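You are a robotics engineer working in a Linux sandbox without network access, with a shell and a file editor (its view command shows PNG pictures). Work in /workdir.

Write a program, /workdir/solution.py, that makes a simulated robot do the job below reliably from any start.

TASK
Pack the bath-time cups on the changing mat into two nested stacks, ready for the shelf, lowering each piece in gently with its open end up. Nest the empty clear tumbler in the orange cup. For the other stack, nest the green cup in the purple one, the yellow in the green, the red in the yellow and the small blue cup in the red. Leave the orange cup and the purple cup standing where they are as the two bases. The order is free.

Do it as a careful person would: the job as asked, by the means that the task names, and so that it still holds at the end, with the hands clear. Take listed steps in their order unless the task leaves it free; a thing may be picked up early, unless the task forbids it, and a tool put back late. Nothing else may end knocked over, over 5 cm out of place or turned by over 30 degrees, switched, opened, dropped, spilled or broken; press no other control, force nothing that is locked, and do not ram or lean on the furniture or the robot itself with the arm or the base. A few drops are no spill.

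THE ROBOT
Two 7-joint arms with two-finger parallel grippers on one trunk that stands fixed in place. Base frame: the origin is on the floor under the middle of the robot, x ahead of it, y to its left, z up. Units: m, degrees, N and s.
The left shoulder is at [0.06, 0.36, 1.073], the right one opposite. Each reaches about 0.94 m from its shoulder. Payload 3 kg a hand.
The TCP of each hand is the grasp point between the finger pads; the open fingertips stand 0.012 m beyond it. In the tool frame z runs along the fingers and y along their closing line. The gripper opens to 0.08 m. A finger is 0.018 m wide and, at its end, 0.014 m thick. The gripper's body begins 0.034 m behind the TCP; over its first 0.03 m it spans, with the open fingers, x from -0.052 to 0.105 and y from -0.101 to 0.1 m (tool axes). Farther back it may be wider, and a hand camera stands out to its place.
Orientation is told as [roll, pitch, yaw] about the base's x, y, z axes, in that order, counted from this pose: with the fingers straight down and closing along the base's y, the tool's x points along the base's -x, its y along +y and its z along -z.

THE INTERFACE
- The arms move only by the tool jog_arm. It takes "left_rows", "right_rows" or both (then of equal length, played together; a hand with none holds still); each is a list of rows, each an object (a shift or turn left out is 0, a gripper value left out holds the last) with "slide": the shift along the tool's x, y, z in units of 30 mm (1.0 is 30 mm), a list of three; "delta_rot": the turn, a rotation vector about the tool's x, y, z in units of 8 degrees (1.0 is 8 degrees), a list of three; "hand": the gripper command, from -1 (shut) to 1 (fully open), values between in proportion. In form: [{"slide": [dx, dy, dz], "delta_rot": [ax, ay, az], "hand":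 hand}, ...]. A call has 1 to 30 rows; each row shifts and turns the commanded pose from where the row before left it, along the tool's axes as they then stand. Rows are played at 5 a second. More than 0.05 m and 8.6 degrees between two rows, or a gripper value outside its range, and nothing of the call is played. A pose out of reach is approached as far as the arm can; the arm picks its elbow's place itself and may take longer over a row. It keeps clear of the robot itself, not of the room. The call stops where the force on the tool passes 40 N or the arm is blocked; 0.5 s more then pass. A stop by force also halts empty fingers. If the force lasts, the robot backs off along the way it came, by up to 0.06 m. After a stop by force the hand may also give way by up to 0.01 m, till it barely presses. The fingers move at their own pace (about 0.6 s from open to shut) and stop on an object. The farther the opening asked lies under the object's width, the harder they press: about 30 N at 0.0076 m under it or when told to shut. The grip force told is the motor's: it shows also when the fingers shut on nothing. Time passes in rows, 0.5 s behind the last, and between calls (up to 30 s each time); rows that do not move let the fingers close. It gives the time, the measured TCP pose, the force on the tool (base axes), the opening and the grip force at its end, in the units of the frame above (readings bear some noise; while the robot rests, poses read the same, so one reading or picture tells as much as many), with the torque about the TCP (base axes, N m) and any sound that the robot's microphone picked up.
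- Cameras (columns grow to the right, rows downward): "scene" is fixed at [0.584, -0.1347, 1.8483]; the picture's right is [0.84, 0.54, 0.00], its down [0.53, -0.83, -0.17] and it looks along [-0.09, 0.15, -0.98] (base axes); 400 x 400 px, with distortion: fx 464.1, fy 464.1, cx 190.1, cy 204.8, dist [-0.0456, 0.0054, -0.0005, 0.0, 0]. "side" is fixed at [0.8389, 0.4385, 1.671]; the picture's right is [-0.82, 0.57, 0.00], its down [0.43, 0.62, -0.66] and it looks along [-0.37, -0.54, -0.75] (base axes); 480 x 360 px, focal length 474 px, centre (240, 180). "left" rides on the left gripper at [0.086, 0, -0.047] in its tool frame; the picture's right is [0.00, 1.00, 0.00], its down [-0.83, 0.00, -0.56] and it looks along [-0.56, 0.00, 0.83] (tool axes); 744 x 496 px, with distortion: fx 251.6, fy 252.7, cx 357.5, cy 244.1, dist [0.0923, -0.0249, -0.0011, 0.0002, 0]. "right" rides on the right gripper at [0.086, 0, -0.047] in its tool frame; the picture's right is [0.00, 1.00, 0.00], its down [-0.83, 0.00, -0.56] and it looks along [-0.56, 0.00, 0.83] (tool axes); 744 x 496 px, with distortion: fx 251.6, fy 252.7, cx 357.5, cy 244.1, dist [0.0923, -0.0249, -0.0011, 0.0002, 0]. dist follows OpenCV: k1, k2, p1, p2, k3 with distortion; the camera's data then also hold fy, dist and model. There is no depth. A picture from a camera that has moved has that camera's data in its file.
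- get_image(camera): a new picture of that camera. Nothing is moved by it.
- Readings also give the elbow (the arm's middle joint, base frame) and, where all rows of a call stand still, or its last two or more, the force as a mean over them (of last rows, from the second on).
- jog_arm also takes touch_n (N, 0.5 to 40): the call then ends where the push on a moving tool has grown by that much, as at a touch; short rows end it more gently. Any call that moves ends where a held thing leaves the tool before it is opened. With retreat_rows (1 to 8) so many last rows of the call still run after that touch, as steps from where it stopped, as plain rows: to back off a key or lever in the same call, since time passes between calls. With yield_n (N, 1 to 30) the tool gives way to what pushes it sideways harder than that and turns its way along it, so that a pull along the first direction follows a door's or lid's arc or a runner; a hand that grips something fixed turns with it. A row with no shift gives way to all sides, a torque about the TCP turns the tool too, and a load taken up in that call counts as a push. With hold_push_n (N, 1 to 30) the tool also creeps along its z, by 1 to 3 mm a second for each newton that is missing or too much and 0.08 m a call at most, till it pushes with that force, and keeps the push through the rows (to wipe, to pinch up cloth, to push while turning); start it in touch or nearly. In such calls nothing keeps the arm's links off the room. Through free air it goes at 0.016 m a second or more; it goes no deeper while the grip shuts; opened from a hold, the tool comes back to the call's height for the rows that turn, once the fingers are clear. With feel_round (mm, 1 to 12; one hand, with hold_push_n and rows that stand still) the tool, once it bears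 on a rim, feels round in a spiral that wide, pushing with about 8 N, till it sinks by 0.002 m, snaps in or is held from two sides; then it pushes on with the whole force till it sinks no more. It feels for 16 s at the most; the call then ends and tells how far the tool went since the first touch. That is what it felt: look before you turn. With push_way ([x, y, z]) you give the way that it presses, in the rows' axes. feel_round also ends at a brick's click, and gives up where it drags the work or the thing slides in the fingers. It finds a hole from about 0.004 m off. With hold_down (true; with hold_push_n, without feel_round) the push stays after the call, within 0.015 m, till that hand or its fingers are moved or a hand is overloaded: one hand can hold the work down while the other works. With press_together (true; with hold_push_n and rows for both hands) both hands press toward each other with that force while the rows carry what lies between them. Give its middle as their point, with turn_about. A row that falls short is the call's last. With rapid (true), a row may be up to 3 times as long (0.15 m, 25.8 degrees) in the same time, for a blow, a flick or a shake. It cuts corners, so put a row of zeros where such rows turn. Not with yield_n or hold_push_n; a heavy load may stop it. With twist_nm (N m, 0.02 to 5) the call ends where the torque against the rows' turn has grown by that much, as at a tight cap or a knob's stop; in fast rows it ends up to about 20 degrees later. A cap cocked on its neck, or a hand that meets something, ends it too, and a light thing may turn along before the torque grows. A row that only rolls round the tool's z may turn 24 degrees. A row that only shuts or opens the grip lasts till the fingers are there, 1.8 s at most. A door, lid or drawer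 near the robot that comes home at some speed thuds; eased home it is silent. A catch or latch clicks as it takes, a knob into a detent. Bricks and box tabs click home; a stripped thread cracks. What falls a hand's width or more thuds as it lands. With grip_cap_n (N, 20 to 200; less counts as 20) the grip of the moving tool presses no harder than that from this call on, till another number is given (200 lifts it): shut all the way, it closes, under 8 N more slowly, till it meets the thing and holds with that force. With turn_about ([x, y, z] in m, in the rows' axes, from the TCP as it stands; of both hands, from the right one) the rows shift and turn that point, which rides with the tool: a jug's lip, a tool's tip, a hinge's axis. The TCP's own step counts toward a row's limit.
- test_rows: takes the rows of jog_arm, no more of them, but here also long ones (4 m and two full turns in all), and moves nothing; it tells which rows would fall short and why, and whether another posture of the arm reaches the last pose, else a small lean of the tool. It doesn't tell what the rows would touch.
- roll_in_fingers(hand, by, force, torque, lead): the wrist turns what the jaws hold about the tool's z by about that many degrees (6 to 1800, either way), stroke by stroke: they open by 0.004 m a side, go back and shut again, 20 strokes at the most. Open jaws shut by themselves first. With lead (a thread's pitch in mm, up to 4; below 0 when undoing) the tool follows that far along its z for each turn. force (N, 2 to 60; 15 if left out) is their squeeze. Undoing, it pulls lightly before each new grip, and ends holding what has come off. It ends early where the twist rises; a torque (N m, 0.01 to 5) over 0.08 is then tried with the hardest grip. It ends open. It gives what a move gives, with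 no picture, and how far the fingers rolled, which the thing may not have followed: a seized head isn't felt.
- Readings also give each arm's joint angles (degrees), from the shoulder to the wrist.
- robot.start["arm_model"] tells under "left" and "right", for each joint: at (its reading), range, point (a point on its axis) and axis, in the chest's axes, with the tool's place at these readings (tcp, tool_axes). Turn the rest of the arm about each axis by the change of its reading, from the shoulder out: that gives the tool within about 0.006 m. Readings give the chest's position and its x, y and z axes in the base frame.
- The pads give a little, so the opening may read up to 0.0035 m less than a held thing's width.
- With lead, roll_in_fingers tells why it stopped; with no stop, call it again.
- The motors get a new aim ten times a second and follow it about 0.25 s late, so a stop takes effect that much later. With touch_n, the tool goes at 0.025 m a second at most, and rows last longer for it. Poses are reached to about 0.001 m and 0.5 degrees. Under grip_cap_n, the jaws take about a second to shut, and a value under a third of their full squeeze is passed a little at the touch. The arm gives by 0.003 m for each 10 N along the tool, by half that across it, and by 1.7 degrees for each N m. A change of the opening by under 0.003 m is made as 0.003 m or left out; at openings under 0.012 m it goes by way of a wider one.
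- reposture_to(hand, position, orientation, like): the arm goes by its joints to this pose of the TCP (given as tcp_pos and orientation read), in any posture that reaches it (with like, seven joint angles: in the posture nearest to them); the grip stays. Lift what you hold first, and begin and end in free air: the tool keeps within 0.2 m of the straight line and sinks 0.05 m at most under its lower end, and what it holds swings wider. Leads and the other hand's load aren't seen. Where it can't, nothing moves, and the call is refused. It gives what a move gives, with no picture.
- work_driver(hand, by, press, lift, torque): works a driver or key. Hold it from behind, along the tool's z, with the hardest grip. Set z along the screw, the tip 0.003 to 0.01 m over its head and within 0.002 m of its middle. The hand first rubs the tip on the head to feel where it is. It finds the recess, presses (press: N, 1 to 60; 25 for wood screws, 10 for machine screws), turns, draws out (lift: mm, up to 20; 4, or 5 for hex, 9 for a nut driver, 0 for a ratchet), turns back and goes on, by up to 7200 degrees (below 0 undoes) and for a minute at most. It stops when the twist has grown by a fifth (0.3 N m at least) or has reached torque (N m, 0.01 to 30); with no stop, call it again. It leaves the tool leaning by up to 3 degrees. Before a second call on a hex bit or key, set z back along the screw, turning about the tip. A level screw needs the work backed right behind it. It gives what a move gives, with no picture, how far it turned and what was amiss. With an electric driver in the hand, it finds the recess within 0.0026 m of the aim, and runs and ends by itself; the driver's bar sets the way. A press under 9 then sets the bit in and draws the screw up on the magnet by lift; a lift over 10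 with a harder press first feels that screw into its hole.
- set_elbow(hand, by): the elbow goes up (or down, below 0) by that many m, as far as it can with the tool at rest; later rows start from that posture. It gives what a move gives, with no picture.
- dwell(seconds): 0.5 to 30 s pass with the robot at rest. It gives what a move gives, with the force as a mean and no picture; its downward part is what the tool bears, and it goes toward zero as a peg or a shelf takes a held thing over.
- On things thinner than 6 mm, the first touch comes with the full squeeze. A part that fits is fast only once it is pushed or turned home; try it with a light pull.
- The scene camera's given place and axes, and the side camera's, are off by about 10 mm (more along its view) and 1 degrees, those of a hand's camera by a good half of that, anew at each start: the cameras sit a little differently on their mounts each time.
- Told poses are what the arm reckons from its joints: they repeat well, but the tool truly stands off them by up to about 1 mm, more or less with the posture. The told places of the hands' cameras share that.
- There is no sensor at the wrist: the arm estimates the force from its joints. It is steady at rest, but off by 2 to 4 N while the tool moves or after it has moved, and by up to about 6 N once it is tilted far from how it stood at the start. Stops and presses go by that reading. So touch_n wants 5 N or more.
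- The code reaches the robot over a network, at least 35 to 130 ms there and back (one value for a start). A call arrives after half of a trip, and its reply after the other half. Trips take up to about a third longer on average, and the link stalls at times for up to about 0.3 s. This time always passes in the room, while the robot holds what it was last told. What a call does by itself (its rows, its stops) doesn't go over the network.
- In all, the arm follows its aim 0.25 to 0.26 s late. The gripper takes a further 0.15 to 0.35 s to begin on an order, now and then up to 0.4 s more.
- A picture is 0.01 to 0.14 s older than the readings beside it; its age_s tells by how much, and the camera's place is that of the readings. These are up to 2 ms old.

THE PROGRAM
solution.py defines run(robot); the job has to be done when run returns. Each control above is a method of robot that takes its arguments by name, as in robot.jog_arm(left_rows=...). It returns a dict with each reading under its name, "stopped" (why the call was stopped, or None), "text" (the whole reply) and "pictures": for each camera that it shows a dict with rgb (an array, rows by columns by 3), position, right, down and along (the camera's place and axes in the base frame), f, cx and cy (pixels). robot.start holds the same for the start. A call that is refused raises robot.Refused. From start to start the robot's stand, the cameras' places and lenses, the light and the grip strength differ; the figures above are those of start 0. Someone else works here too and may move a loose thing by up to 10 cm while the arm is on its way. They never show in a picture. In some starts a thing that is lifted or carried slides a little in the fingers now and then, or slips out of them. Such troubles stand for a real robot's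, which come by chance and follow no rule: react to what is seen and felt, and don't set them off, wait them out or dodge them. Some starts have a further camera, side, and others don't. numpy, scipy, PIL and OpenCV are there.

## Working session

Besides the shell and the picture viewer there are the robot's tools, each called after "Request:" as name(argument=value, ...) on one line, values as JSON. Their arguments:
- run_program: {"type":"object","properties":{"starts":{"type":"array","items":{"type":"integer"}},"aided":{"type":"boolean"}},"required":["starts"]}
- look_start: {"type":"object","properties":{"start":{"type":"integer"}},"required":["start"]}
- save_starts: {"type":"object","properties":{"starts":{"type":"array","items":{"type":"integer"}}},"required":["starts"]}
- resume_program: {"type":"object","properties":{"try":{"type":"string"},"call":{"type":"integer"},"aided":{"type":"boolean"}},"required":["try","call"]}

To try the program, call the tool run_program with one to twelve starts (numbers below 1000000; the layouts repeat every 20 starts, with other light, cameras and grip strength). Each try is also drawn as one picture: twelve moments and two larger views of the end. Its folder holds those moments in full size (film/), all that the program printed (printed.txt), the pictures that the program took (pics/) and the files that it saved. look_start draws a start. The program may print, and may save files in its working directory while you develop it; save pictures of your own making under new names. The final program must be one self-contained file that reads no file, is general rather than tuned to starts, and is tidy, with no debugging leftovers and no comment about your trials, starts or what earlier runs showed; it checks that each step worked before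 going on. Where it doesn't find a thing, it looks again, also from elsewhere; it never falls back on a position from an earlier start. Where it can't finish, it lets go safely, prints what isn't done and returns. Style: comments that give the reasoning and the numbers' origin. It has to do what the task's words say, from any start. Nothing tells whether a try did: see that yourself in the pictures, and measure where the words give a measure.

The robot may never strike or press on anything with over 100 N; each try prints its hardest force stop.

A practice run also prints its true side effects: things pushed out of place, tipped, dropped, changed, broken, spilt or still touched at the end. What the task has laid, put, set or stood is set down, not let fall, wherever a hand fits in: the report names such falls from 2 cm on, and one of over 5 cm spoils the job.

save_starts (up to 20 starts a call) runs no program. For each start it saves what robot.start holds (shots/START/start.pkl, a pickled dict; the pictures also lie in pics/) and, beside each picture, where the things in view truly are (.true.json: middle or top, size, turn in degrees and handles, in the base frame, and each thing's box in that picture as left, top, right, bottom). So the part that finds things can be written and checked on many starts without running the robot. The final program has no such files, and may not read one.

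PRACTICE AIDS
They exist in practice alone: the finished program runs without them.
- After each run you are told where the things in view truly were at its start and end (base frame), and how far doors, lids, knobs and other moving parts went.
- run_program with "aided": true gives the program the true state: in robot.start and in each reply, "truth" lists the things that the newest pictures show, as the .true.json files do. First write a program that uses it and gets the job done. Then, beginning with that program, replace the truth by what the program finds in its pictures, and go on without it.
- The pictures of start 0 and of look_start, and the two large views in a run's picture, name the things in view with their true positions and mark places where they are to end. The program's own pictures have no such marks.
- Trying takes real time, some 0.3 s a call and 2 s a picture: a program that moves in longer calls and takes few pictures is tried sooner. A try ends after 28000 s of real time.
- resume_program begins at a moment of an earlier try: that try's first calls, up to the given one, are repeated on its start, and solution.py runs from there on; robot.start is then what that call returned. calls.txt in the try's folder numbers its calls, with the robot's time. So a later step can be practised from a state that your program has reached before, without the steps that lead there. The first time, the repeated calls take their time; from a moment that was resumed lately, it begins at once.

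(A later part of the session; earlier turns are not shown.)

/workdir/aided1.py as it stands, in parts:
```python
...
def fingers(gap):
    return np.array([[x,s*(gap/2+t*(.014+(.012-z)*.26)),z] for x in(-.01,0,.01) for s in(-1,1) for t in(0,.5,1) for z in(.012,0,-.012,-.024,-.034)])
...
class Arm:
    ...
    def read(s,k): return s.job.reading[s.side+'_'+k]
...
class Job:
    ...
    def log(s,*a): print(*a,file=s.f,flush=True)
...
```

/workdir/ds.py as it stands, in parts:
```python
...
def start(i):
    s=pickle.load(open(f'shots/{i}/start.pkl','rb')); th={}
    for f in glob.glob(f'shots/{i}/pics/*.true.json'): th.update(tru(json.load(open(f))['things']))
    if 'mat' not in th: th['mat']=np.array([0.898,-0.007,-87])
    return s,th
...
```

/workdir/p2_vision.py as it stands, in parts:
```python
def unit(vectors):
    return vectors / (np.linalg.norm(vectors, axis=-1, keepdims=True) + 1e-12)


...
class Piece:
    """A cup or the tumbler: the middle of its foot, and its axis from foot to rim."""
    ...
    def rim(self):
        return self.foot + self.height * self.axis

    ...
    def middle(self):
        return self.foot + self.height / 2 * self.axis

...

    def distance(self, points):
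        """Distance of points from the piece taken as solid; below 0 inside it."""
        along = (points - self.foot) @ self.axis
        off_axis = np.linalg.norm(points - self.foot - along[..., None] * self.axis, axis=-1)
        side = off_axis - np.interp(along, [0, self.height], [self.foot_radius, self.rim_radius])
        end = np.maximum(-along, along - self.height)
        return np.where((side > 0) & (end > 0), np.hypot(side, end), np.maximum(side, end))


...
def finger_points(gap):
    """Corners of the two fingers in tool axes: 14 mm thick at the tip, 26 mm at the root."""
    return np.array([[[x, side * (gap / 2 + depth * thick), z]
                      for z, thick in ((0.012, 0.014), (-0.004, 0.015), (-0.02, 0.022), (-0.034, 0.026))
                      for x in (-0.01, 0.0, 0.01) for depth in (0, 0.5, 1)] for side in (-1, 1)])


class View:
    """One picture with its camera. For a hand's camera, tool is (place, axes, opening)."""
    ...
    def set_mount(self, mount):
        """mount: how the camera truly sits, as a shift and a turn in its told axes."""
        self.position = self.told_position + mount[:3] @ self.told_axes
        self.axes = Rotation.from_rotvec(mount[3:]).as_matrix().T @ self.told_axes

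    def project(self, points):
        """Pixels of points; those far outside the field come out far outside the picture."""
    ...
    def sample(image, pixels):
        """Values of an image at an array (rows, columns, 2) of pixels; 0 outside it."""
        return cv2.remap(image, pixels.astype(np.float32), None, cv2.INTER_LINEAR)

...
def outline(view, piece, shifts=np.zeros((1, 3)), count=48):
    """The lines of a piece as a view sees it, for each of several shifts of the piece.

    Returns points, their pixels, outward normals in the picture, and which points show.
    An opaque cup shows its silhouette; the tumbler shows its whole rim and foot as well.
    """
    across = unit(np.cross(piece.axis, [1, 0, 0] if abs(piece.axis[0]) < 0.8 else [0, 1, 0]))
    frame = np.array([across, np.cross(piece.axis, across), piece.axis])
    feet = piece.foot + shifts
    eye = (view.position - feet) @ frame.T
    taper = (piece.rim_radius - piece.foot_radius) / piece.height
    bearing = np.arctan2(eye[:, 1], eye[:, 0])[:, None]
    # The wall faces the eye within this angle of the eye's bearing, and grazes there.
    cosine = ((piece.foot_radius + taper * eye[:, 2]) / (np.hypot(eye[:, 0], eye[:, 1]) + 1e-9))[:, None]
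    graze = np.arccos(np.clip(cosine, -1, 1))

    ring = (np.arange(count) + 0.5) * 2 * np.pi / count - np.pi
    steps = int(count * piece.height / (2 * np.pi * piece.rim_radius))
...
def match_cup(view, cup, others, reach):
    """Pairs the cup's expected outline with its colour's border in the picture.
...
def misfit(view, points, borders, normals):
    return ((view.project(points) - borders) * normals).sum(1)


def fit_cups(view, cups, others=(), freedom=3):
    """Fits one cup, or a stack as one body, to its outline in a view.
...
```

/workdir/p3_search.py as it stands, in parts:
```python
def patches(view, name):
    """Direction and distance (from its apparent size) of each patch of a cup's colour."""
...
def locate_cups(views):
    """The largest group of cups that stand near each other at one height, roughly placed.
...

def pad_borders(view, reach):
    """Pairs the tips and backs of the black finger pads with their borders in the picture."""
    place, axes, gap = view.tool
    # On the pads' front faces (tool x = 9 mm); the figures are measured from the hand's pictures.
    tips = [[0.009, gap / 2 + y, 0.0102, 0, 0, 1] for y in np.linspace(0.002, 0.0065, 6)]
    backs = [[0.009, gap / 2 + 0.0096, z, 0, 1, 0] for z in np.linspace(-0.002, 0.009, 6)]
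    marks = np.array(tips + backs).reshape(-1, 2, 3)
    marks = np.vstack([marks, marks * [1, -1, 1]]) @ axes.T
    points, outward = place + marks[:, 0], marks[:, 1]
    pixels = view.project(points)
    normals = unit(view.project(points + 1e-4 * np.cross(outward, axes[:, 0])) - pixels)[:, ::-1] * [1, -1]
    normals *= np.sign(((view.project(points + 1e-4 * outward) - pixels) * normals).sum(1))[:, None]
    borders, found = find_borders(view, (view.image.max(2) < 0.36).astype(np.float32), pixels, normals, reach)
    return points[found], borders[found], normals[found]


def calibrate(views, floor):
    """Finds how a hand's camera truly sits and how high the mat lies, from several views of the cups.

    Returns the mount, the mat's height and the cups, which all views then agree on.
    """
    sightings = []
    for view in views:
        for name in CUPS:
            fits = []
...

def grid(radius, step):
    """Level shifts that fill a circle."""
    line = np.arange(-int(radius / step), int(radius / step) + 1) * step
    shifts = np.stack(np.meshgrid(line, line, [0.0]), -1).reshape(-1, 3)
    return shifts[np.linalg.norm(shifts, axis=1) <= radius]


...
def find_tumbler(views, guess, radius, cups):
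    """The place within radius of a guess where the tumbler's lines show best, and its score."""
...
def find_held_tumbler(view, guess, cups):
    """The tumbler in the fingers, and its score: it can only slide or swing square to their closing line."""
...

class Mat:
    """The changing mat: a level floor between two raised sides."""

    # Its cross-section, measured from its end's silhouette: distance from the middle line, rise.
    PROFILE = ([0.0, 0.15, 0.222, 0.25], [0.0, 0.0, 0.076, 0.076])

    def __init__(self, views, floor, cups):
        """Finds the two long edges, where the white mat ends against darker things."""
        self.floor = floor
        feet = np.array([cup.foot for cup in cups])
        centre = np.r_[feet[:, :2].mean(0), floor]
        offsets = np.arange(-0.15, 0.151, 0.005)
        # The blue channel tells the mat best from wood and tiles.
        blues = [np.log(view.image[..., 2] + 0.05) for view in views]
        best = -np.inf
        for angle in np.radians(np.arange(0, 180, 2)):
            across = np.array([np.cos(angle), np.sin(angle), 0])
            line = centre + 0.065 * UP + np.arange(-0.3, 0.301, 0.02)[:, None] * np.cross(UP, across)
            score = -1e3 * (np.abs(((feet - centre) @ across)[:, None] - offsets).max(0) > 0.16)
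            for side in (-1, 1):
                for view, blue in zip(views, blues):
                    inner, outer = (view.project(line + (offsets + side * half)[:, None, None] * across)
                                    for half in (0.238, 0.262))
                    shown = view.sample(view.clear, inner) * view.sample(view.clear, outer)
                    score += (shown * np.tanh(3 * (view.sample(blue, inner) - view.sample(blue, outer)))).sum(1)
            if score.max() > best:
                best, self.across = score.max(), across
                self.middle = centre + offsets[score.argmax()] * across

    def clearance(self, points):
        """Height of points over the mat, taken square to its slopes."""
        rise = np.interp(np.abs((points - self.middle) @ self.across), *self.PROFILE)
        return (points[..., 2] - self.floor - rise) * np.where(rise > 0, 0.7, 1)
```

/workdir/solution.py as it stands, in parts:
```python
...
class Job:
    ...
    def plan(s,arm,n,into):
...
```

```bash
cd /workdir && cat > p1_head.py <<'E'
"""Packs the bath-time cups into two nested stacks.

One arm does the job. Its hand camera is first calibrated on the cups themselves; then each
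piece is taken by its rim from outside, measured in the fingers, lowered into its outer cup
and checked. Lengths are in m, angles in degrees and places in the base frame, unless noted.
"""
from functools import cached_property
from typing import NamedTuple

import cv2
import numpy as np
from scipy.optimize import least_squares
from scipy.spatial.transform import Rotation

UP = np.array([0.0, 0.0, 1.0])
LEVEL = np.array([1.0, 1.0, 0.0])

# Every piece is a cut cone. Radius at the foot, radius at the rim and height, as measured
# from their outlines in the hand cameras' pictures.
SHAPES = {
    "orange": (0.0352, 0.0413, 0.040),
    "purple": (0.0322, 0.0378, 0.040),
    "green": (0.0292, 0.0343, 0.040),
    "yellow": (0.0262, 0.0308, 0.040),
    "red": (0.0232, 0.0273, 0.040),
    "blue": (0.0202, 0.0238, 0.040),
    "tumbler": (0.0258, 0.0315, 0.105),
}
CUPS = [name for name in SHAPES if name != "tumbler"]

# Inner piece: its outer cup. The tall tumbler goes first, out of the way of the small cups.
NESTS_IN = {"tumbler": "orange", "green": "purple", "yellow": "green", "red": "yellow", "blue": "red"}
# How far an inner foot comes to lie over the outer one: the tumbler stands on the orange
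# cup's floor, the cups wedge in each other's walls.
SEAT_RISE = {name: 0.005 if name == "tumbler" else 0.010 for name in NESTS_IN}

# The force reading wanders by up to 4 N either way in motion, so a touch has to exceed 8 N.
TOUCH_N = 9
# The lightest grip there is; the pieces are thin plastic.
GRIP_N = 20


class Trouble(Exception):
    """A step did not end as it should."""
E
python3 - <<'E'
s=open('/workdir/p3_search.py').read()
# general sighting + calibration on stacks
i=s.index('def pad_borders(')
s=s[:i]+'''def sight(view, stack, others, freedom):
    """Finds an upright cup or stack in a view: where it was, or else at a patch of its top's colour.

    Returns its cups, or None where the view doesn't show them well enough.
    """
    # The dark clefts between nested cups hide a part of their outlines.
    needed = 0.55 if len(stack) == 1 else 0.4
    cups, share, count = fit_cups(view, stack, others, freedom)
    if share > needed and count >= 20:
        return cups
    top, finds = stack[-1], []
    for direction, distance in patches(view, top.name):
        along = (top.middle[2] - view.position[2]) / min(direction[2], -1e-3)
        if 0.5 < along / distance < 1.6:
            shift = view.position + along * direction - top.middle
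            cups, share, count = fit_cups(view, [cup.shifted(shift) for cup in stack], others, freedom)
            if share > needed + 0.1 and count >= 25 and np.linalg.norm(shift) < 0.4:
                finds.append((count, cups))
    return max(finds, key=lambda find: find[0])[1] if finds else None


'''+s[i:]
i=s.index('def calibrate('); j=s.index('def grid(')
s=s[:i]+'''def calibrate(views, stacks):
    """Finds how a hand's camera truly sits, from several views of the roughly known cups.

    Returns the mount and how much higher the cups stand than thought, such that all views
    agree on each cup's place; or None where too few cups show.
    """
    sightings = []
    for view in views:
        for index, stack in enumerate(stacks):
            others = [cup for other in stacks if other is not stack for cup in other]
            cups = sight(view, stack, others, 3) or []
            for known, cup in zip(stack, cups):
                points, borders, normals, _ = match_cup(view, cup, others + [c for c in cups if c is not cup], 3)
                shift = cup.foot - known.foot
                sightings.append((view, index, shift, points - shift, borders, normals))
    if len(sightings) < 8 or len({view for view, *_ in sightings}) < 3:
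        return None
    shifts = [[shift[:2] for _, seen, shift, *_ in sightings if seen == index] for index in range(len(stacks))]
    state = np.r_[np.zeros(6), np.median([shift[2] for _, _, shift, *_ in sightings]),
                  np.ravel([np.median(some, axis=0) if some else (0, 0) for some in shifts])]

    def residuals(state, pads):
        for view in views:
            view.set_mount(state[:6])
        # Neighbouring points err alike, so the mount's tolerance (5 mm, 0.6 degrees) counts thrice.
        return np.concatenate([misfit(view, points + np.r_[state[7:].reshape(-1, 2)[index], state[6]], borders, normals)
                               for view, index, _, points, borders, normals in sightings]
                              + [misfit(view, *match) for view, match in pads]
                              + [state[:3] / 0.005, state[3:6] / 0.01] * 3)

    # The cups alone bring the camera near enough for the pads to be found; those then tie it to the fingers.
    for reach, spread in ((0, 5), (0, 1), (14, 1), (5, 0.7)):
        pads = [(view, pad_borders(view, reach)) for view in views if reach]
        state = least_squares(residuals, state, args=(pads,), loss="cauchy", f_scale=spread,
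                              x_scale=0.001, max_nfev=15).x
        remaining = np.median(np.abs(residuals(state, pads)))
    return (state[:6], state[6]) if remaining < 1.5 else None


'''+s[j:]
i=s.index('class Mat:')
s=s[:i]+'''class Mat:
    """The changing mat: a level floor between two raised sides."""

    # Distance from its middle line, and the rise there (measured from its end's silhouette).
    # Beyond its edges stand bottles and taps, which count as a wall.
    PROFILE = ([0.0, 0.15, 0.222, 0.28, 0.3], [0.0, 0.0, 0.076, 0.076, 0.2])

    def __init__(self, floor):
        self.floor = floor
        self.middle = np.zeros(3)
        self.across = np.zeros(3)

    def find_sides(self, views, cups):
        """Finds the two long edges, 0.5 m apart, where the white mat ends against darker things."""
        feet = np.array([cup.foot for cup in cups])
        centre = np.r_[feet[:, :2].mean(0), self.floor]
        offsets = np.arange(-0.15, 0.151, 0.005)
        # The blue channel tells the mat best from wood and tiles.
        blues = [np.log(view.image[..., 2] + 0.05) for view in views]
        best = -np.inf
        for angle in np.radians(np.arange(0, 180, 2)):
            across = np.array([np.cos(angle), np.sin(angle), 0])
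            line = centre + 0.065 * UP + np.arange(-0.3, 0.301, 0.02)[:, None] * np.cross(UP, across)
            # The cups stand on the level part.
            score = -1e3 * (np.abs(((feet - centre) @ across)[:, None] - offsets).max(0) > 0.16)
            for side in (-1, 1):
                for view, blue in zip(views, blues):
                    inner, outer = (view.project(line + (offsets + side * half)[:, None, None] * across)
                                    for half in (0.238, 0.262))
                    shown = view.sample(view.clear, inner) * view.sample(view.clear, outer)
                    score += (shown * np.tanh(3 * (view.sample(blue, inner) - view.sample(blue, outer)))).sum(1)
            if score.max() > best:
                best, self.across = score.max(), across
                self.middle = centre + offsets[score.argmax()] * across

    def distance(self, points):
        """Height of points over the mat, taken square to its 45 degree slopes."""
        rise = np.interp(np.abs((points - self.middle) @ self.across), *self.PROFILE)
        return (points[..., 2] - self.floor - rise) * np.where(rise > 0, 0.7, 1)
'''
open('/workdir/p3_search.py','w').write(s)
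s=open('/workdir/p2_vision.py').read()
s=s.replace('''    def distance(self, points):
        """Distance of points from the piece''','''    def shifted(self, shift):
        return Piece(self.name, self.foot + shift, self.axis)

    def distance(self, points):
        """Distance of points from the piece''')
open('/workdir/p2_vision.py','w').write(s)
E
cat > p4_arm.py <<'E'


def box_faces(x, y, z, step):
    """Points on the faces of a box, at most a step apart."""
    lines = [np.linspace(low, high, int(np.ceil((high - low) / step)) + 1) for low, high in (x, y, z)]
    points = np.stack(np.meshgrid(*lines, indexing="ij"), -1)
    on_face = np.ones(points.shape[:3], bool)
    on_face[1:-1, 1:-1, 1:-1] = False
    return points[on_face]


# The hand without its fingers, in tool axes, from its given span and its pictures:
# palm, plug at its back, camera, the camera's stalk, wrist.
HAND = np.vstack([box_faces((-0.028, 0.028), (-0.102, 0.102), (-0.094, -0.034), 0.015),
                  box_faces((-0.053, -0.028), (-0.018, 0.018), (-0.08, -0.034), 0.012),
                  box_faces((0.075, 0.105), (-0.016, 0.016), (-0.075, -0.034), 0.012),
                  box_faces((0.03, 0.075), (-0.008, 0.008), (-0.09, -0.06), 0.016),
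                  box_faces((-0.05, 0.05), (-0.05, 0.05), (-0.26, -0.1), 0.035)])


def tool_axes(orientation):
    """The tool's axes as columns, from roll, pitch and yaw as the robot tells them."""
    return Rotation.from_euler("xyz", orientation, degrees=True).as_matrix() @ np.diag([-1.0, 1.0, -1.0])


def wrapped(angle):
    return (angle + 180) % 360 - 180


class Stance:
    """A pose of the hand with its closing line level.

    The fingers lean by tilt from straight down, toward the heading; the camera rides behind.
    """

    def __init__(self, place, heading, tilt):
        self.place, self.heading, self.tilt = np.array(place, float), heading, tilt
        self.axes = tool_axes([0, -tilt, heading])

    def shifted(self, shift):
        return Stance(self.place + shift, self.heading, self.tilt)

    def backed(self, distance):
        """Drawn back along the fingers."""
        return self.shifted(-distance * self.axes[:, 2])

    def at_height(self, height):
        return self.shifted((height - self.place[2]) * UP)

    def to_base(self, points):
        return points @ self.axes.T + self.place

    @property
    def tip_depth(self):
        """How far the fingertips' lowest corner (tool x 9 mm, z 12 mm) lies under the TCP."""
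        return np.abs(self.axes[2]) @ [0.009, 0, 0.012]


class Arm:
    """One arm with its gripper and camera."""

    def __init__(self, robot, side):
        self.robot, self.side, self.reading = robot, side, robot.start
        self.shoulder = np.add(robot.start["chest position"], robot.start["arm_model"][side]["point"][1])
        self.mount = None

    @property
    def tool(self):
        """The TCP's place, the tool's axes and the opening."""
        place, orientation, gap = (self.reading[f"{self.side}_{key}"] for key in ("tcp_pos", "orientation", "finger_gap"))
        return np.array(place), tool_axes(orientation), gap

    @property
    def gap(self):
        return self.tool[2]

    @property
    def stance(self):
        place, axes, _ = self.tool
        return Stance(place, np.degrees(np.arctan2(-axes[0, 1], axes[1, 1])), np.degrees(np.arctan2(-axes[2, 0], -axes[2, 2])))

    def bearing(self, place):
        return np.degrees(np.arctan2(*(place - self.shoulder)[1::-1]))

    def twist(self, stance):
        """How far the hand is turned from facing away from the shoulder."""
        return wrapped(stance.heading - self.bearing(stance.place))

    def strain(self, stance):
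        """0 where the arm takes a stance at ease, 1 near its limits.

        By the arm's model the wrist lies 0.207 m behind the TCP and 0.088 m aside, and gets
        0.213 to 0.719 m from the shoulder. A hand twisted much past a right angle brings
        the forearm low and the wrist near its stops.
        """
        flange = stance.backed(0.207).place - self.shoulder
        along = flange @ stance.axes[:, 2]
        reach = np.hypot(along, np.linalg.norm(flange - along * stance.axes[:, 2]) - 0.088)
        return max((reach - 0.685) / 0.025, (0.27 - reach) / 0.035, (abs(self.twist(stance)) - 85) / 22, 0)

    def between(self, start, goal, step, turn):
        """Stances from start to goal, at most a step and a turn apart, that never wind the wrist round."""
        swing = self.twist(goal) - self.twist(start) + wrapped(self.bearing(goal.place) - self.bearing(start.place))
        tilting = goal.tilt - start.tilt
        count = int(np.ceil(max(np.linalg.norm(goal.place - start.place) / step, np.hypot(swing, tilting) / turn, 1)))
        return [Stance(start.place + share * (goal.place - start.place), start.heading + share * swing,
                       start.tilt + share * tilting) for share in np.arange(1, count + 1) / count]

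    def rows(self, way, step, turn):
        """The rows that lead through the stances of a way."""
        place, axes, _ = self.tool
        last, rows = self.stance, []
        for goal in way:
            for stance in self.between(last, goal, step, turn):
                rotation = Rotation.from_matrix(axes.T @ stance.axes).as_rotvec(degrees=True)
                # A hand that was knocked askew is righted over several rows, within their limit.
                rotation *= min(1, (turn + 1) / (np.linalg.norm(rotation) + 1e-9))
                rows.append({"slide": ((stance.place - place) @ axes / 0.03).tolist(), "delta_rot": (rotation / 8).tolist()})
                place, axes = stance.place, axes @ Rotation.from_rotvec(rotation, degrees=True).as_matrix()
            last = goal
        return rows

    def can_follow(self, way):
        try:
            return "every row is in reach" in self.robot.test_rows(**{f"{self.side}_rows": self.rows(way, 0.2, 45)})["text"]
        except self.robot.Refused:
            return False

    def play(self, rows, **options):
        """Plays rows, 30 to a call; returns why they were stopped, if they were."""
        for first in range(0, len(rows), 30):
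            try:
                self.reading = self.robot.jog_arm(**{f"{self.side}_rows": rows[first:first + 30]}, **options)
            except self.robot.Refused as refusal:
                raise Trouble(f"a move was refused: {refusal}") from refusal
            if self.reading["stopped"]:
                return self.reading["stopped"]
        return None

    def move(self, way, step=0.03):
        """Goes through free air."""
        stopped = self.play(self.rows(way, step, 7))
        if stopped or np.linalg.norm(self.tool[0] - way[-1].place) > 0.008:
            raise Trouble(f"the hand didn't arrive: {stopped or 'out of reach'}")

    def feel_to(self, goal, step=0.004):
        """Goes slowly till it is there or touches something; returns how far it fell short."""
        self.play(self.rows([goal], step, 3), touch_n=TOUCH_N)
        return np.linalg.norm(self.tool[0] - goal.place)

    def set_gap(self, gap):
        self.play([{"hand": gap / 0.04 - 1}], grip_cap_n=GRIP_N)

    def look(self):
        picture = self.robot.get_image(camera=self.side)["pictures"][self.side]
        return View(picture, np.zeros(6) if self.mount is None else self.mount, self.tool)
E
```

```text
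(no output)
```

```bash
cd /workdir && cat > p5_job.py <<'E'


def sits_in(inner, outer):
    """Whether a piece is seated upright in its outer cup, within what a picture can tell."""
    offset = inner.foot - outer.foot - SEAT_RISE[inner.name] * UP
    play = 0.013 if inner.name == "tumbler" else 0.006
    return np.linalg.norm(offset[:2]) < play and abs(offset[2]) < 0.007 and inner.lean < 8


def opening_for(name):
    """8 mm of room on each side of the rim, as far as the gripper opens."""
    return min(0.08, 2 * SHAPES[name][1] + 0.016)


def grip_depth(name, tilt):
    """How far under the rim the TCP goes.

    A nested cup stands only 10 mm proud, so cups are held shallowly. The tumbler is held
    deeper, as far as its rim then stays 8 mm from the palm (34 mm behind the TCP).
    """
    if name != "tumbler":
        return 0.002
    angle = np.radians(abs(tilt))
    return np.clip((0.026 - SHAPES[name][1] * np.sin(angle)) / np.cos(angle), 0.002, 0.02)


class Job:
    """What is known of the scene, and the steps of the job."""

    def __init__(self, robot):
        self.robot = robot
        self.arms = [Arm(robot, side) for side in ("left", "right")]
        self.arm = None
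        self.mat = None
        self.centre = None  # the middle of the cups, on the mat
        self.pieces = {}  # the pieces whose place is known, save the held one
        self.held = None  # the piece in the fingers, in tool axes
        self.bumps = []  # stances on the way to which the hand touched something

    # ---- What is where

    @property
    def load(self):
        """The held piece in the base frame."""
        return self.held.carried(*self.arm.tool[:2])

    def hold(self, piece):
        place, axes, _ = self.arm.tool
        self.held = piece.carried(-place @ axes, axes.T)

    def nested(self, name):
        outer = NESTS_IN.get(name)
        return name in self.pieces and outer in self.pieces and sits_in(self.pieces[name], self.pieces[outer])

    def stacks(self):
        """The known cups, grouped as they stand in each other, outermost first."""
        stacks = []
        for name in CUPS:
            if self.nested(name):
                stacks[-1].append(self.pieces[name])
            elif name in self.pieces:
                stacks.append([self.pieces[name]])
        return stacks

    def besides(self, *names):
        return [piece for name, piece in self.pieces.items() if name not in names]

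    def observe(self, view):
        """Brings the cups' places up to date from a view; returns the names of those it shows."""
        loads = [self.load] if self.held else []
        missing = [[Piece(name, self.centre)] for name in CUPS
                   if name not in self.pieces and not (self.held and self.held.name == name)]
        seen = set()
        for stack in self.stacks() + missing:
            others = self.besides(*(cup.name for cup in stack)) + loads
            for cup in sight(view, stack, others, 2) or []:
                self.pieces[cup.name] = cup
                seen.add(cup.name)
        return seen

    def take_bearings(self):
        """Places the cups roughly, from the first pictures or else with the arms drawn back."""
        tools = {arm.side: arm.tool for arm in self.arms}
        views = [View(picture, tool=tools.get(name)) for name, picture in self.robot.start["pictures"].items()]
        for heading in (0, 50, -50, None):
            cups = locate_cups(views)
            if len({cup.name for cup in cups}) >= 3:
                break
            if heading is None:
                raise Trouble("the cups are nowhere to be seen")
            for arm in self.arms:
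                arm.move([Stance(arm.rest.place, heading, 20)])
                views.append(arm.look())
            views.append(View(self.robot.get_image(camera="scene")["pictures"]["scene"]))
        self.mat = Mat(np.median([cup.foot[2] for cup in cups]))
        for name in {cup.name for cup in cups}:
            foot = np.median([cup.foot for cup in cups if cup.name == name], axis=0)
            self.pieces[name] = Piece(name, [*foot[:2], self.mat.floor])
        self.centre = np.mean([cup.foot for cup in self.pieces.values()], axis=0)

    def survey(self, target, turn=0):
        """Views of a spot on the mat from four sides, differing enough to calibrate on."""
        views = []
        for twist, tilt, distance in ((-50, -10, 0.27), (0, 10, 0.3), (60, -15, 0.27), (10, -25, 0.3)):
            aim = Stance(target, self.arm.bearing(target) + twist + turn, tilt)
            # The camera sits at [0.086, 0, -0.047] and looks along [-0.56, 0, 0.83] (tool axes).
            stance = aim.shifted(-aim.axes @ (np.array([0.086, 0, -0.047]) + distance * np.array([-0.56, 0, 0.83])))
            stance = stance.at_height(max(stance.place[2], self.mat.floor + 0.17))
            # Where that is too near or too far for the arm, the wide lens makes up for a shift.
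            outward = unit((target - self.arm.shoulder) * LEVEL)
            for shift in sorted(np.arange(-0.2, 0.21, 0.02), key=abs):
                shifted = stance.shifted(shift * outward)
                if self.arm.strain(shifted) < 0.3:
                    way = self.route(shifted)
                    if way:
                        self.arm.move(way, 0.04)
                        views.append(self.arm.look())
                    break
        return views

    def bring_in(self, arm):
        """Makes an arm the working one: parks the other, and calibrates this one's camera."""
        for other in self.arms:
            if other is not arm:
                start = other.stance
                other.move([start.at_height(max(start.place[2], self.mat.floor + 0.2)), other.rest], 0.04)
        self.arm, views = arm, []
        arm.set_gap(0.08)
        for turn in (0, 25, -25):
            if arm.mount is None:
                views += self.survey(self.centre, turn)
                arm.mount, rise = calibrate(views, self.stacks()) or (None, 0)
                self.mat.floor += rise
                self.centre += rise * UP
                self.pieces = {name: piece.shifted(rise * UP) for name, piece in self.pieces.items()}
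        if arm.mount is None:
            raise Trouble(f"the {arm.side} camera sees too little of the cups to be calibrated")
        return views

    def take_stock(self, views):
        """Enters all that a survey's views show, the tumbler too if it is being sought."""
        for view in views:
            self.observe(view)
        if "tumbler" not in self.pieces and views:
            tumbler, score = find_tumbler(views, Piece("tumbler", self.centre), 0.35, self.besides())
            # Over several views the tumbler scores 0.25 or more, and chance edges under 0.1.
            if score > 0.15:
                self.pieces["tumbler"] = tumbler

    def seek(self, name, last_seen):
        """Forgets where a piece was and looks for it afresh, there and along the mat."""
        self.pieces.pop(name, None)
        lengthwise = np.cross(UP, self.mat.across)
        for target, turn in ((last_seen, 0), (self.centre + 0.12 * lengthwise, 25), (self.centre - 0.12 * lengthwise, -25)):
            views = self.survey(np.r_[target[:2], self.mat.floor], turn)
            if name in NESTS_IN and self.find_in_outer(name, views):
                return
            self.take_stock(views)
            if name in self.pieces:
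                return
        raise Trouble(f"the {name} piece is not to be found standing on the mat")

    def find_in_outer(self, name, views):
        """Whether views show a piece in its outer cup; if so it is entered as it sits there."""
        outer = self.pieces.get(NESTS_IN[name])
        if outer is None or not views:
            return False
        seated = Piece(name, outer.foot + SEAT_RISE[name] * UP)
        if name == "tumbler":
            tumbler, score = find_tumbler(views, seated, 0.014, self.besides(name))
            if score > 0.15:
                self.pieces[name] = tumbler
            return score > 0.15
        fits = [fit_cups(view, [seated], self.besides(name), 5) for view in views]
        (cup,), share, count = max(fits, key=lambda fit: fit[2])
        if share < 0.65 or count < 20:
            return False
        # A wedged cup's height is known better than one picture tells it.
        self.pieces[name] = Piece(name, [*cup.foot[:2], seated.foot[2]]) if sits_in(cup, outer) else cup
        return True

    # ---- Planning

    def room(self, stance, gap, handled=None, beside_fingers=(), held=None):
        """The least distance of the hand, and what it holds, from the mat and the other pieces."""
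        hand, fingers = stance.to_base(HAND), stance.to_base(finger_points(gap).reshape(-1, 3))
        if held:
            fingers = np.vstack([fingers, stance.to_base(held.surface())])
        both = np.vstack([hand, fingers])
        return min([self.mat.distance(both).min()]
                   + [piece.distance(hand if piece.name in beside_fingers else both).min() for piece in self.besides(handled)])

    def route(self, goal):
        """The lowest way to a stance that clears everything by 15 mm and is in reach, or None."""
        start = self.arm.stance
        for height in min(start.place[2], goal.place[2]) + np.arange(0, 0.25, 0.015):
            first, second = (end.at_height(max(height, end.place[2])) for end in (start, goal))
            if all(self.room(stance, self.arm.gap, held=self.held) > 0.015
                   for stance in [first, *self.arm.between(first, second, 0.015, 7)]):
                return [first, second, goal] if self.arm.can_follow([first, second, goal]) else None
        return None

    def cost(self, arm, stance, name, beside_fingers=()):
        """How awkward it is to come to a stance along the fingers, and to rise from it."""
        strain = max(arm.strain(stance), arm.strain(stance.shifted(0.06 * UP)), arm.strain(stance.backed(0.06)))
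        if strain > 1:
            return np.inf
        room = min(self.room(stance.backed(back), opening_for(name), name, beside_fingers) for back in (0, 0.03))
        bumps = sum(np.linalg.norm(bump.place - stance.place) < 0.02 and abs(wrapped(bump.heading - stance.heading)) < 35
                    for bump in self.bumps)
        # Places are known to 2 or 3 mm; 20 mm of room is ample.
        return np.inf if room < 0.003 else strain ** 2 + 2 * max(0, 1 - room / 0.02) ** 2 + abs(arm.twist(stance)) / 400 + bumps

    def plans(self, arm, name, outer):
        """Ways to move a piece into a cup, best first: (cost, stance at the grip, stance at the seat).

        The pieces are round, so the hand may turn between the two, but it keeps its tilt.
        """
        piece, seat = self.pieces[name], Piece(name, outer.foot + SEAT_RISE[name] * UP)
        stack = [other.name for other in self.besides() if np.linalg.norm((other.foot - outer.foot)[:2]) < 0.015]
        headings, plans = np.arange(-180, 180, 10), []
        for tilt in range(-55, 56, 5):
            grips, seats = ([Stance(end.rim - grip_depth(name, tilt) * end.axis, heading, tilt) for heading in headings]
                            for end in (piece, seat))
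            seat_costs = np.array([self.cost(arm, stance, name, stack) for stance in seats])
            for grip in grips if np.isfinite(seat_costs).any() else []:
                # A tilted fingertip stops on the outer rim sooner, which the tall tumbler needn't mind.
                costs = (self.cost(arm, grip, name) + seat_costs + np.abs(wrapped(headings - grip.heading)) / 150
                         + (tilt / (45 if name == "tumbler" else 25)) ** 2)
                if np.isfinite(costs.min()):
                    plans.append((costs.min(), grip, seats[costs.argmin()]))
        return sorted(plans, key=lambda plan: plan[0])

    def handiest_arm(self):
        """The arm that best reaches the cups: each is planned into the one farthest from it."""
        def awkwardness(arm):
            farthest = max(self.pieces.values(), key=lambda cup: np.linalg.norm(cup.foot - arm.shoulder))
            return sum(min([20] + [plan[0] for plan in self.plans(arm, name, farthest)])
                       for name in self.pieces if name in NESTS_IN)

        return min(self.arms, key=awkwardness)

    # ---- Handling

    def hover(self, name):
        """Opens the hand over a piece, as the best plan has it that the arm can follow."""
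        for _, grip, seat in self.plans(self.arm, name, self.pieces[NESTS_IN[name]])[:15]:
            way = self.route(grip.backed(0.065))
            if way and self.arm.can_follow([*way, grip, grip.shifted(0.06 * UP), seat.shifted(0.05 * UP), seat]):
                self.arm.move(way)
                self.arm.set_gap(opening_for(name))
                return grip, seat
        raise OutOfReach(f"the {self.arm.side} hand finds no way to the {name} piece")

    def track(self, name):
        """Looks at the piece that the hand is coming to; returns how far it is from where it was."""
        before, view = self.pieces[name], self.arm.look()
        seen = self.observe(view)
        if name == "tumbler":
            # In a single view the tumbler scores 0.16 or more, and chance edges up to as much.
            near, near_score = find_tumbler([view], before, 0.01, self.besides(name))
            far, far_score = find_tumbler([view], before, 0.11, self.besides(name))
            moved = far_score > max(near_score + 0.06, 0.2)
            if moved or near_score > 0.13:
                self.pieces[name] = far if moved else near
                seen.add(name)
        if name not in seen:
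            raise Trouble(f"the {name} piece is not where it was")
        return self.pieces[name].rim - before.rim

    def reach_for(self, name):
        """Brings the open fingers round a piece's rim; returns the stance planned for its seat.

        It is looked at from above, with the fingertips just short of it, and between them,
        for someone may shift it at any time.
        """
        for _ in range(6):
            grip, seat = self.hover(name)
            over_rim = (self.pieces[name].rim[2] - grip.place[2] + grip.tip_depth + 0.007) / -grip.axes[2, 2]
            for back in (over_rim, 0, None):
                shift = self.track(name)
                if np.linalg.norm(shift) > 0.005:
                    break
                grip = grip.shifted(shift)
                if back is None:
                    # Closing centres the piece between the pads; across them the hand has to.
                    if np.linalg.norm(self.arm.tool[0] - grip.place) > 0.003:
                        self.arm.feel_to(grip)
                    return seat
                if self.arm.feel_to(grip.backed(back), 0.004 if back == 0 else 0.005) > 0.004:
                    self.bumps.append(grip)
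                    self.arm.move([self.arm.stance.backed(0.03)], 0.01)
                    self.track(name)
                    break
        raise Trouble(f"the fingers don't get round the {name} piece")

    def feel_load(self):
        """Checks by the opening that the piece is in the fingers; the pads give by up to 4 mm."""
        if not -0.008 < self.arm.gap - 2 * self.held.rim_radius < 0.004:
            name, self.held = self.held.name, None
            raise Trouble(f"the {name} piece is not in the fingers")

    def look_at_load(self):
        """Measures how the piece now lies in the fingers; returns the view and the cups it shows."""
        self.feel_load()
        view = self.arm.look()
        if self.held.name == "tumbler":
            piece, _ = find_held_tumbler(view, self.load, self.besides())
        else:
            (piece,), share, _ = fit_cups(view, [self.load], (), 5)
            if share < 0.6:
                raise Trouble(f"the {piece.name} cup lies oddly in the fingers")
        self.hold(piece)
        return view, self.observe(view)

    def take(self, name):
        self.arm.set_gap(0)
        self.hold(self.pieces.pop(name))
        self.feel_load()
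        self.arm.move([self.arm.stance.shifted(0.025 * UP)], 0.01)
        self.look_at_load()

    def stance_with_foot_at(self, foot, heading):
        """The stance that holds the piece upright with its foot at a place."""
        tilt = self.arm.stance.tilt
        upright = np.degrees(np.arctan2(-self.held.axis[0], -self.held.axis[2]))
        # A lean of up to 4 degrees is within what a picture can tell, and does no harm.
        stance = Stance(foot, heading, upright if abs(upright - tilt) > 4 else tilt)
        return stance.shifted(-stance.axes @ self.held.foot)

    def carry_to(self, goal):
        way = self.route(goal)
        if not way:
            raise Trouble(f"there is no way to carry the {self.held.name} piece")
        self.arm.move(way, 0.02)

    def lower_in(self, name, heading):
        """Carries the held piece over its outer cup and lowers it till it is all but seated."""
        outer_name = NESTS_IN[name]
        for _ in range(5):
            self.carry_to(self.stance_with_foot_at(self.pieces[outer_name].rim + 0.02 * UP, heading))
            view, seen = self.look_at_load()
            outer = self.pieces[outer_name]
            if outer_name not in seen and match_cup(view, outer, [*self.besides(outer_name), self.load], 3)[3] > 35:
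                raise Trouble(f"the {outer_name} cup is not where it was")
            # The foot has 5 mm of room in the outer rim; a lesser error is taken up on the way.
            goal = self.stance_with_foot_at(outer.foot + SEAT_RISE[name] * UP, heading)
            if np.linalg.norm((goal.place - self.arm.tool[0])[:2]) > 0.006:
                continue
            self.arm.move([goal.at_height(self.arm.tool[0][2] - 0.008)], 0.005)
            # The fingertips stop 1.5 mm over the outer rim, so as not to drag it when they open.
            self.arm.feel_to(goal.at_height(max(goal.place[2], outer.rim[2] + goal.tip_depth + 0.0015)), 0.003)
            self.look_at_load()
            if self.load.foot[2] - outer.foot[2] - SEAT_RISE[name] < 0.013:
                return
        raise Trouble(f"the {name} piece doesn't go into the {outer_name} cup")

    def let_go(self):
        """Opens and draws back; returns where the piece was left."""
        piece, self.held = self.load, None
        self.arm.set_gap(opening_for(piece.name))
        self.arm.move([self.arm.stance.backed(0.05)], 0.01)
        return piece

    def set_aside(self):
        """Stands the held piece on the nearest free spot of the mat."""
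        heading, name = self.arm.stance.heading, self.held.name
        spots = np.r_[self.load.foot[:2], self.mat.floor] + grid(0.25, 0.02)
        for spot in sorted(spots, key=lambda spot: np.linalg.norm(spot - self.load.foot)):
            stance = self.stance_with_foot_at(spot, heading)
            if (self.room(stance.shifted(0.02 * UP), opening_for(name), held=self.held) > 0.018
                    and self.cost(self.arm, stance, name) < 1 and self.route(stance.shifted(0.02 * UP))):
                self.carry_to(stance.shifted(0.02 * UP))
                break
        self.feel_load()
        self.arm.feel_to(self.arm.stance.shifted((self.mat.floor - self.load.foot[2]) * UP), 0.003)
        return self.let_go()

    def nest(self, name):
        seat = self.reach_for(name)
        self.take(name)
        self.lower_in(name, seat.heading)
        self.let_go()
        view = self.arm.look()
        self.find_in_outer(name, [view])
        self.observe(view)
        if not self.nested(name):
            raise Trouble(f"the {name} piece doesn't sit in the {NESTS_IN[name]} cup")

    def clear_hand(self):
        """Leaves the hand empty, open and well above the pieces, whatever it was at."""
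        for _ in range(2):
            if self.held:
                try:
                    self.feel_load()
                    self.set_aside()
                except Trouble as trouble:
                    print(trouble)
        if self.held:
            self.arm.feel_to(self.arm.stance.shifted((self.mat.floor - self.load.foot[2]) * UP), 0.003)
            self.let_go()
        stance = self.arm.stance
        self.arm.play(self.arm.rows([stance.at_height(max(stance.place[2], self.mat.floor + 0.18))], 0.02, 7))
        self.arm.set_gap(0.08)

    def see_to(self, name):
        """Nests one piece, looking afresh and trying again after any trouble."""
        last_seen, outer = self.centre, NESTS_IN[name]
        for attempt in range(5):
            try:
                if attempt or name not in self.pieces:
                    self.seek(name, last_seen)
                if outer not in self.pieces:
                    self.seek(outer, self.centre)
                if not self.nested(name):
                    self.nest(name)
                return
            except Trouble as trouble:
                print(trouble)
                last_seen = self.pieces[name].foot if name in self.pieces else self.arm.tool[0]
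                self.clear_hand()
                if isinstance(trouble, OutOfReach):
                    self.take_stock(self.bring_in(next(arm for arm in self.arms if arm is not self.arm)))

    def review(self):
        """With the hand clear, looks whether each nested piece still sits in its cup."""
        self.clear_hand()
        views = self.survey(np.mean([self.pieces.get(name, Piece(name, self.centre)).foot for name in ("orange", "purple")], axis=0))
        return views

    def run(self):
        self.take_bearings()
        views = self.bring_in(self.handiest_arm())
        self.take_stock(views)
        self.mat.find_sides(views, [stack[0] for stack in self.stacks()])
        for name, outer in NESTS_IN.items():
            # A cup that is to be lifted later must stay empty.
            if outer not in NESTS_IN or self.nested(outer):
                self.see_to(name)
        self.clear_hand()


def run(robot):
    job = Job(robot)
    try:
        job.run()
    except Trouble as trouble:
        print(trouble)
    undone = [f"{name} in {outer}" for name, outer in NESTS_IN.items() if not job.nested(name)]
    print("Not done: " + ", ".join(undone) if undone else "Both stacks are nested.")
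E
python3 - <<'E'
s=open('/workdir/p1_head.py').read()
s=s.replace("from typing import NamedTuple\n","")
s+='''

class OutOfReach(Trouble):
    """The working arm has no way to a piece."""
'''
open('/workdir/p1_head.py','w').write(s)
s=open('/workdir/p2_vision.py').read()
s=s.replace('''    def distance(self, points):
        """Distance of points from the piece''','''    def carried(self, place, axes):
        """The piece as seen from outside the frame that it is given in."""
        return Piece(self.name, place + axes @ self.foot, axes @ self.axis)

    @property
    def frame(self):
        """Two directions across the piece and its axis, as rows."""
        across = unit(np.cross(self.axis, [1, 0, 0] if abs(self.axis[0]) < 0.8 else [0, 1, 0]))
        return np.array([across, np.cross(self.axis, across), self.axis])

    def surface(self):
        """Rings of points round the piece, from foot to rim."""
        angles = np.arange(16) * np.pi / 8
        ring = np.c_[np.cos(angles), np.sin(angles)] @ self.frame[:2]
        return np.vstack(np.linspace(self.foot + self.foot_radius * ring, self.rim + self.rim_radius * ring, 4))

    def distance(self, points):
        """Distance of points from the piece''')
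s=s.replace('''    across = unit(np.cross(piece.axis, [1, 0, 0] if abs(piece.axis[0]) < 0.8 else [0, 1, 0]))
    frame = np.array([across, np.cross(piece.axis, across), piece.axis])
    feet = piece.foot + shifts
''','''    frame, feet = piece.frame, piece.foot + shifts
''')
open('/workdir/p2_vision.py','w').write(s)
s=open('/workdir/p4_arm.py').read()
s=s.replace('''        self.mount = None
''','''        # Out of the other arm's way: drawn in before its own shoulder, as high as at the start.
        self.rest = Stance(self.shoulder + [0.36, 0.05 * np.sign(self.shoulder[1]), 0.2], 0, 0)
        self.mount = None  # how the camera truly sits, once it is calibrated
''')
open('/workdir/p4_arm.py','w').write(s)
E
cat > devlog.py <<'E'


# ---- DEV ONLY
import functools, pickle, time
_F = open('log.txt', 'w'); _DATA = []; _DEPTH = [0]
def _log(*a): print('  ' * _DEPTH[0], *a, file=_F, flush=True)
def _fmt(x):
    if isinstance(x, Piece): return f'<{x.name} {np.round(x.foot, 4).tolist()} lean {x.lean:.0f}>'
    if isinstance(x, Stance): return f'<S {np.round(x.place, 4).tolist()} h{x.heading:.0f} t{x.tilt:.0f}>'
    if isinstance(x, View): return 'view'
    if isinstance(x, (Arm, Job)): return ''
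    if isinstance(x, np.ndarray): return str(np.round(x, 4).tolist())
    if isinstance(x, (list, tuple, set)): return '[' + ' '.join(_fmt(y) for y in list(x)[:7]) + ']'
    if isinstance(x, float): return f'{x:.4f}'
    return str(x)
def _wrap(f, args=True):
    @functools.wraps(f)
    def g(*a, **k):
        _log(f.__name__, _fmt(a) if args else ''); _DEPTH[0] += 1; t = time.process_time()
        try: r = f(*a, **k)
        except Exception as e:
            _log('!!', repr(e)); _DEPTH[0] -= 1; raise
        if r is not None: _log('->', _fmt(r), f'({time.process_time() - t:.1f}s)')
        _DEPTH[0] -= 1
        return r
    return g
for _n in 'take_bearings survey bring_in seek find_in_outer hover track take look_at_load lower_in let_go set_aside clear_hand see_to handiest_arm right_up review'.split():
    if hasattr(Job, _n): setattr(Job, _n, _wrap(getattr(Job, _n)))
Job.hold = _wrap(Job.hold); Arm.feel_to = _wrap(Arm.feel_to)
for _n in 'calibrate find_tumbler find_held_tumbler find_fallen'.split():
    if _n in globals(): globals()[_n] = _wrap(globals()[_n], False)
_play = Arm.play
def _p(self, rows, **k):
    r = _play(self, rows, **k); d = self.reading; s = self.side
    _log('jog', d['t'], len(rows), _fmt(self.stance), 'gap', self.gap, 'F', d[s + '_force'], r or '', [l for l in d['text'].split('\n') if not l.startswith(('left_', 'right_', 't:', 'chest', 'left joints', 'right joints', 'stopped'))] or '')
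    return r
Arm.play = _p
_can = Arm.can_follow
def _c(self, way):
    r = _can(self, way)
    if not r: _log('cannot', _fmt(way))
    return r
Arm.can_follow = _c
_W = {'orange': .083, 'purple': .076, 'green': .069, 'yellow': .062, 'red': .055, 'blue': .048, 'tumbler': .064}
_TRUE = {}
def _look(self):
    r = self.robot.get_image(camera=self.side); p = r['pictures'][self.side]
    for t in r.get('truth', []):
        if t['name'] in ('stacking cup', 'toothbrush glass'):
            n = 'tumbler' if t['name'][0] == 't' else min(CUPS, key=lambda n: abs(_W[n] - max(t['size'])))
            c = np.array(t['centre'])
            if n not in _TRUE or np.linalg.norm(c - _TRUE[n]) > 0.0015 or t['tilt'] > 2: _log('   TRUE', n, 'foot', (c - UP * SHAPES[n][2] / 2).round(4).tolist(), 'tilt', t['tilt'])
            _TRUE[n] = c
    _DATA.append(dict(tag=str(len(_DATA)), side=self.side, pic=p, truth=r.get('truth'), mount=self.mount, reading={k: v for k, v in self.reading.items() if k not in ('pictures', 'truth', 'arm_model')}))
    _log('look', len(_DATA) - 1)
    return View(p, np.zeros(6) if self.mount is None else self.mount, self.tool)
Arm.look = _look
_run = run
def run(robot):
    try: _run(robot)
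    finally: pickle.dump(_DATA, open('data.pkl', 'wb'))
E
cat > build.sh <<'E'
#!/bin/bash
cd /workdir; cat p1_head.py p2_vision.py p3_search.py p4_arm.py p5_job.py "$@" > solution.py; python3 -m py_compile solution.py && wc -l solution.py
E
chmod +x build.sh; ./build.sh devlog.py; python3 -m pyflakes solution.py 2>&1 | head; df -h /workdir | tail -1
```

```text
1207 solution.py
python3.13: No module named pyflakes
/dev/vda        252G  2.1G   80G   3% /
```

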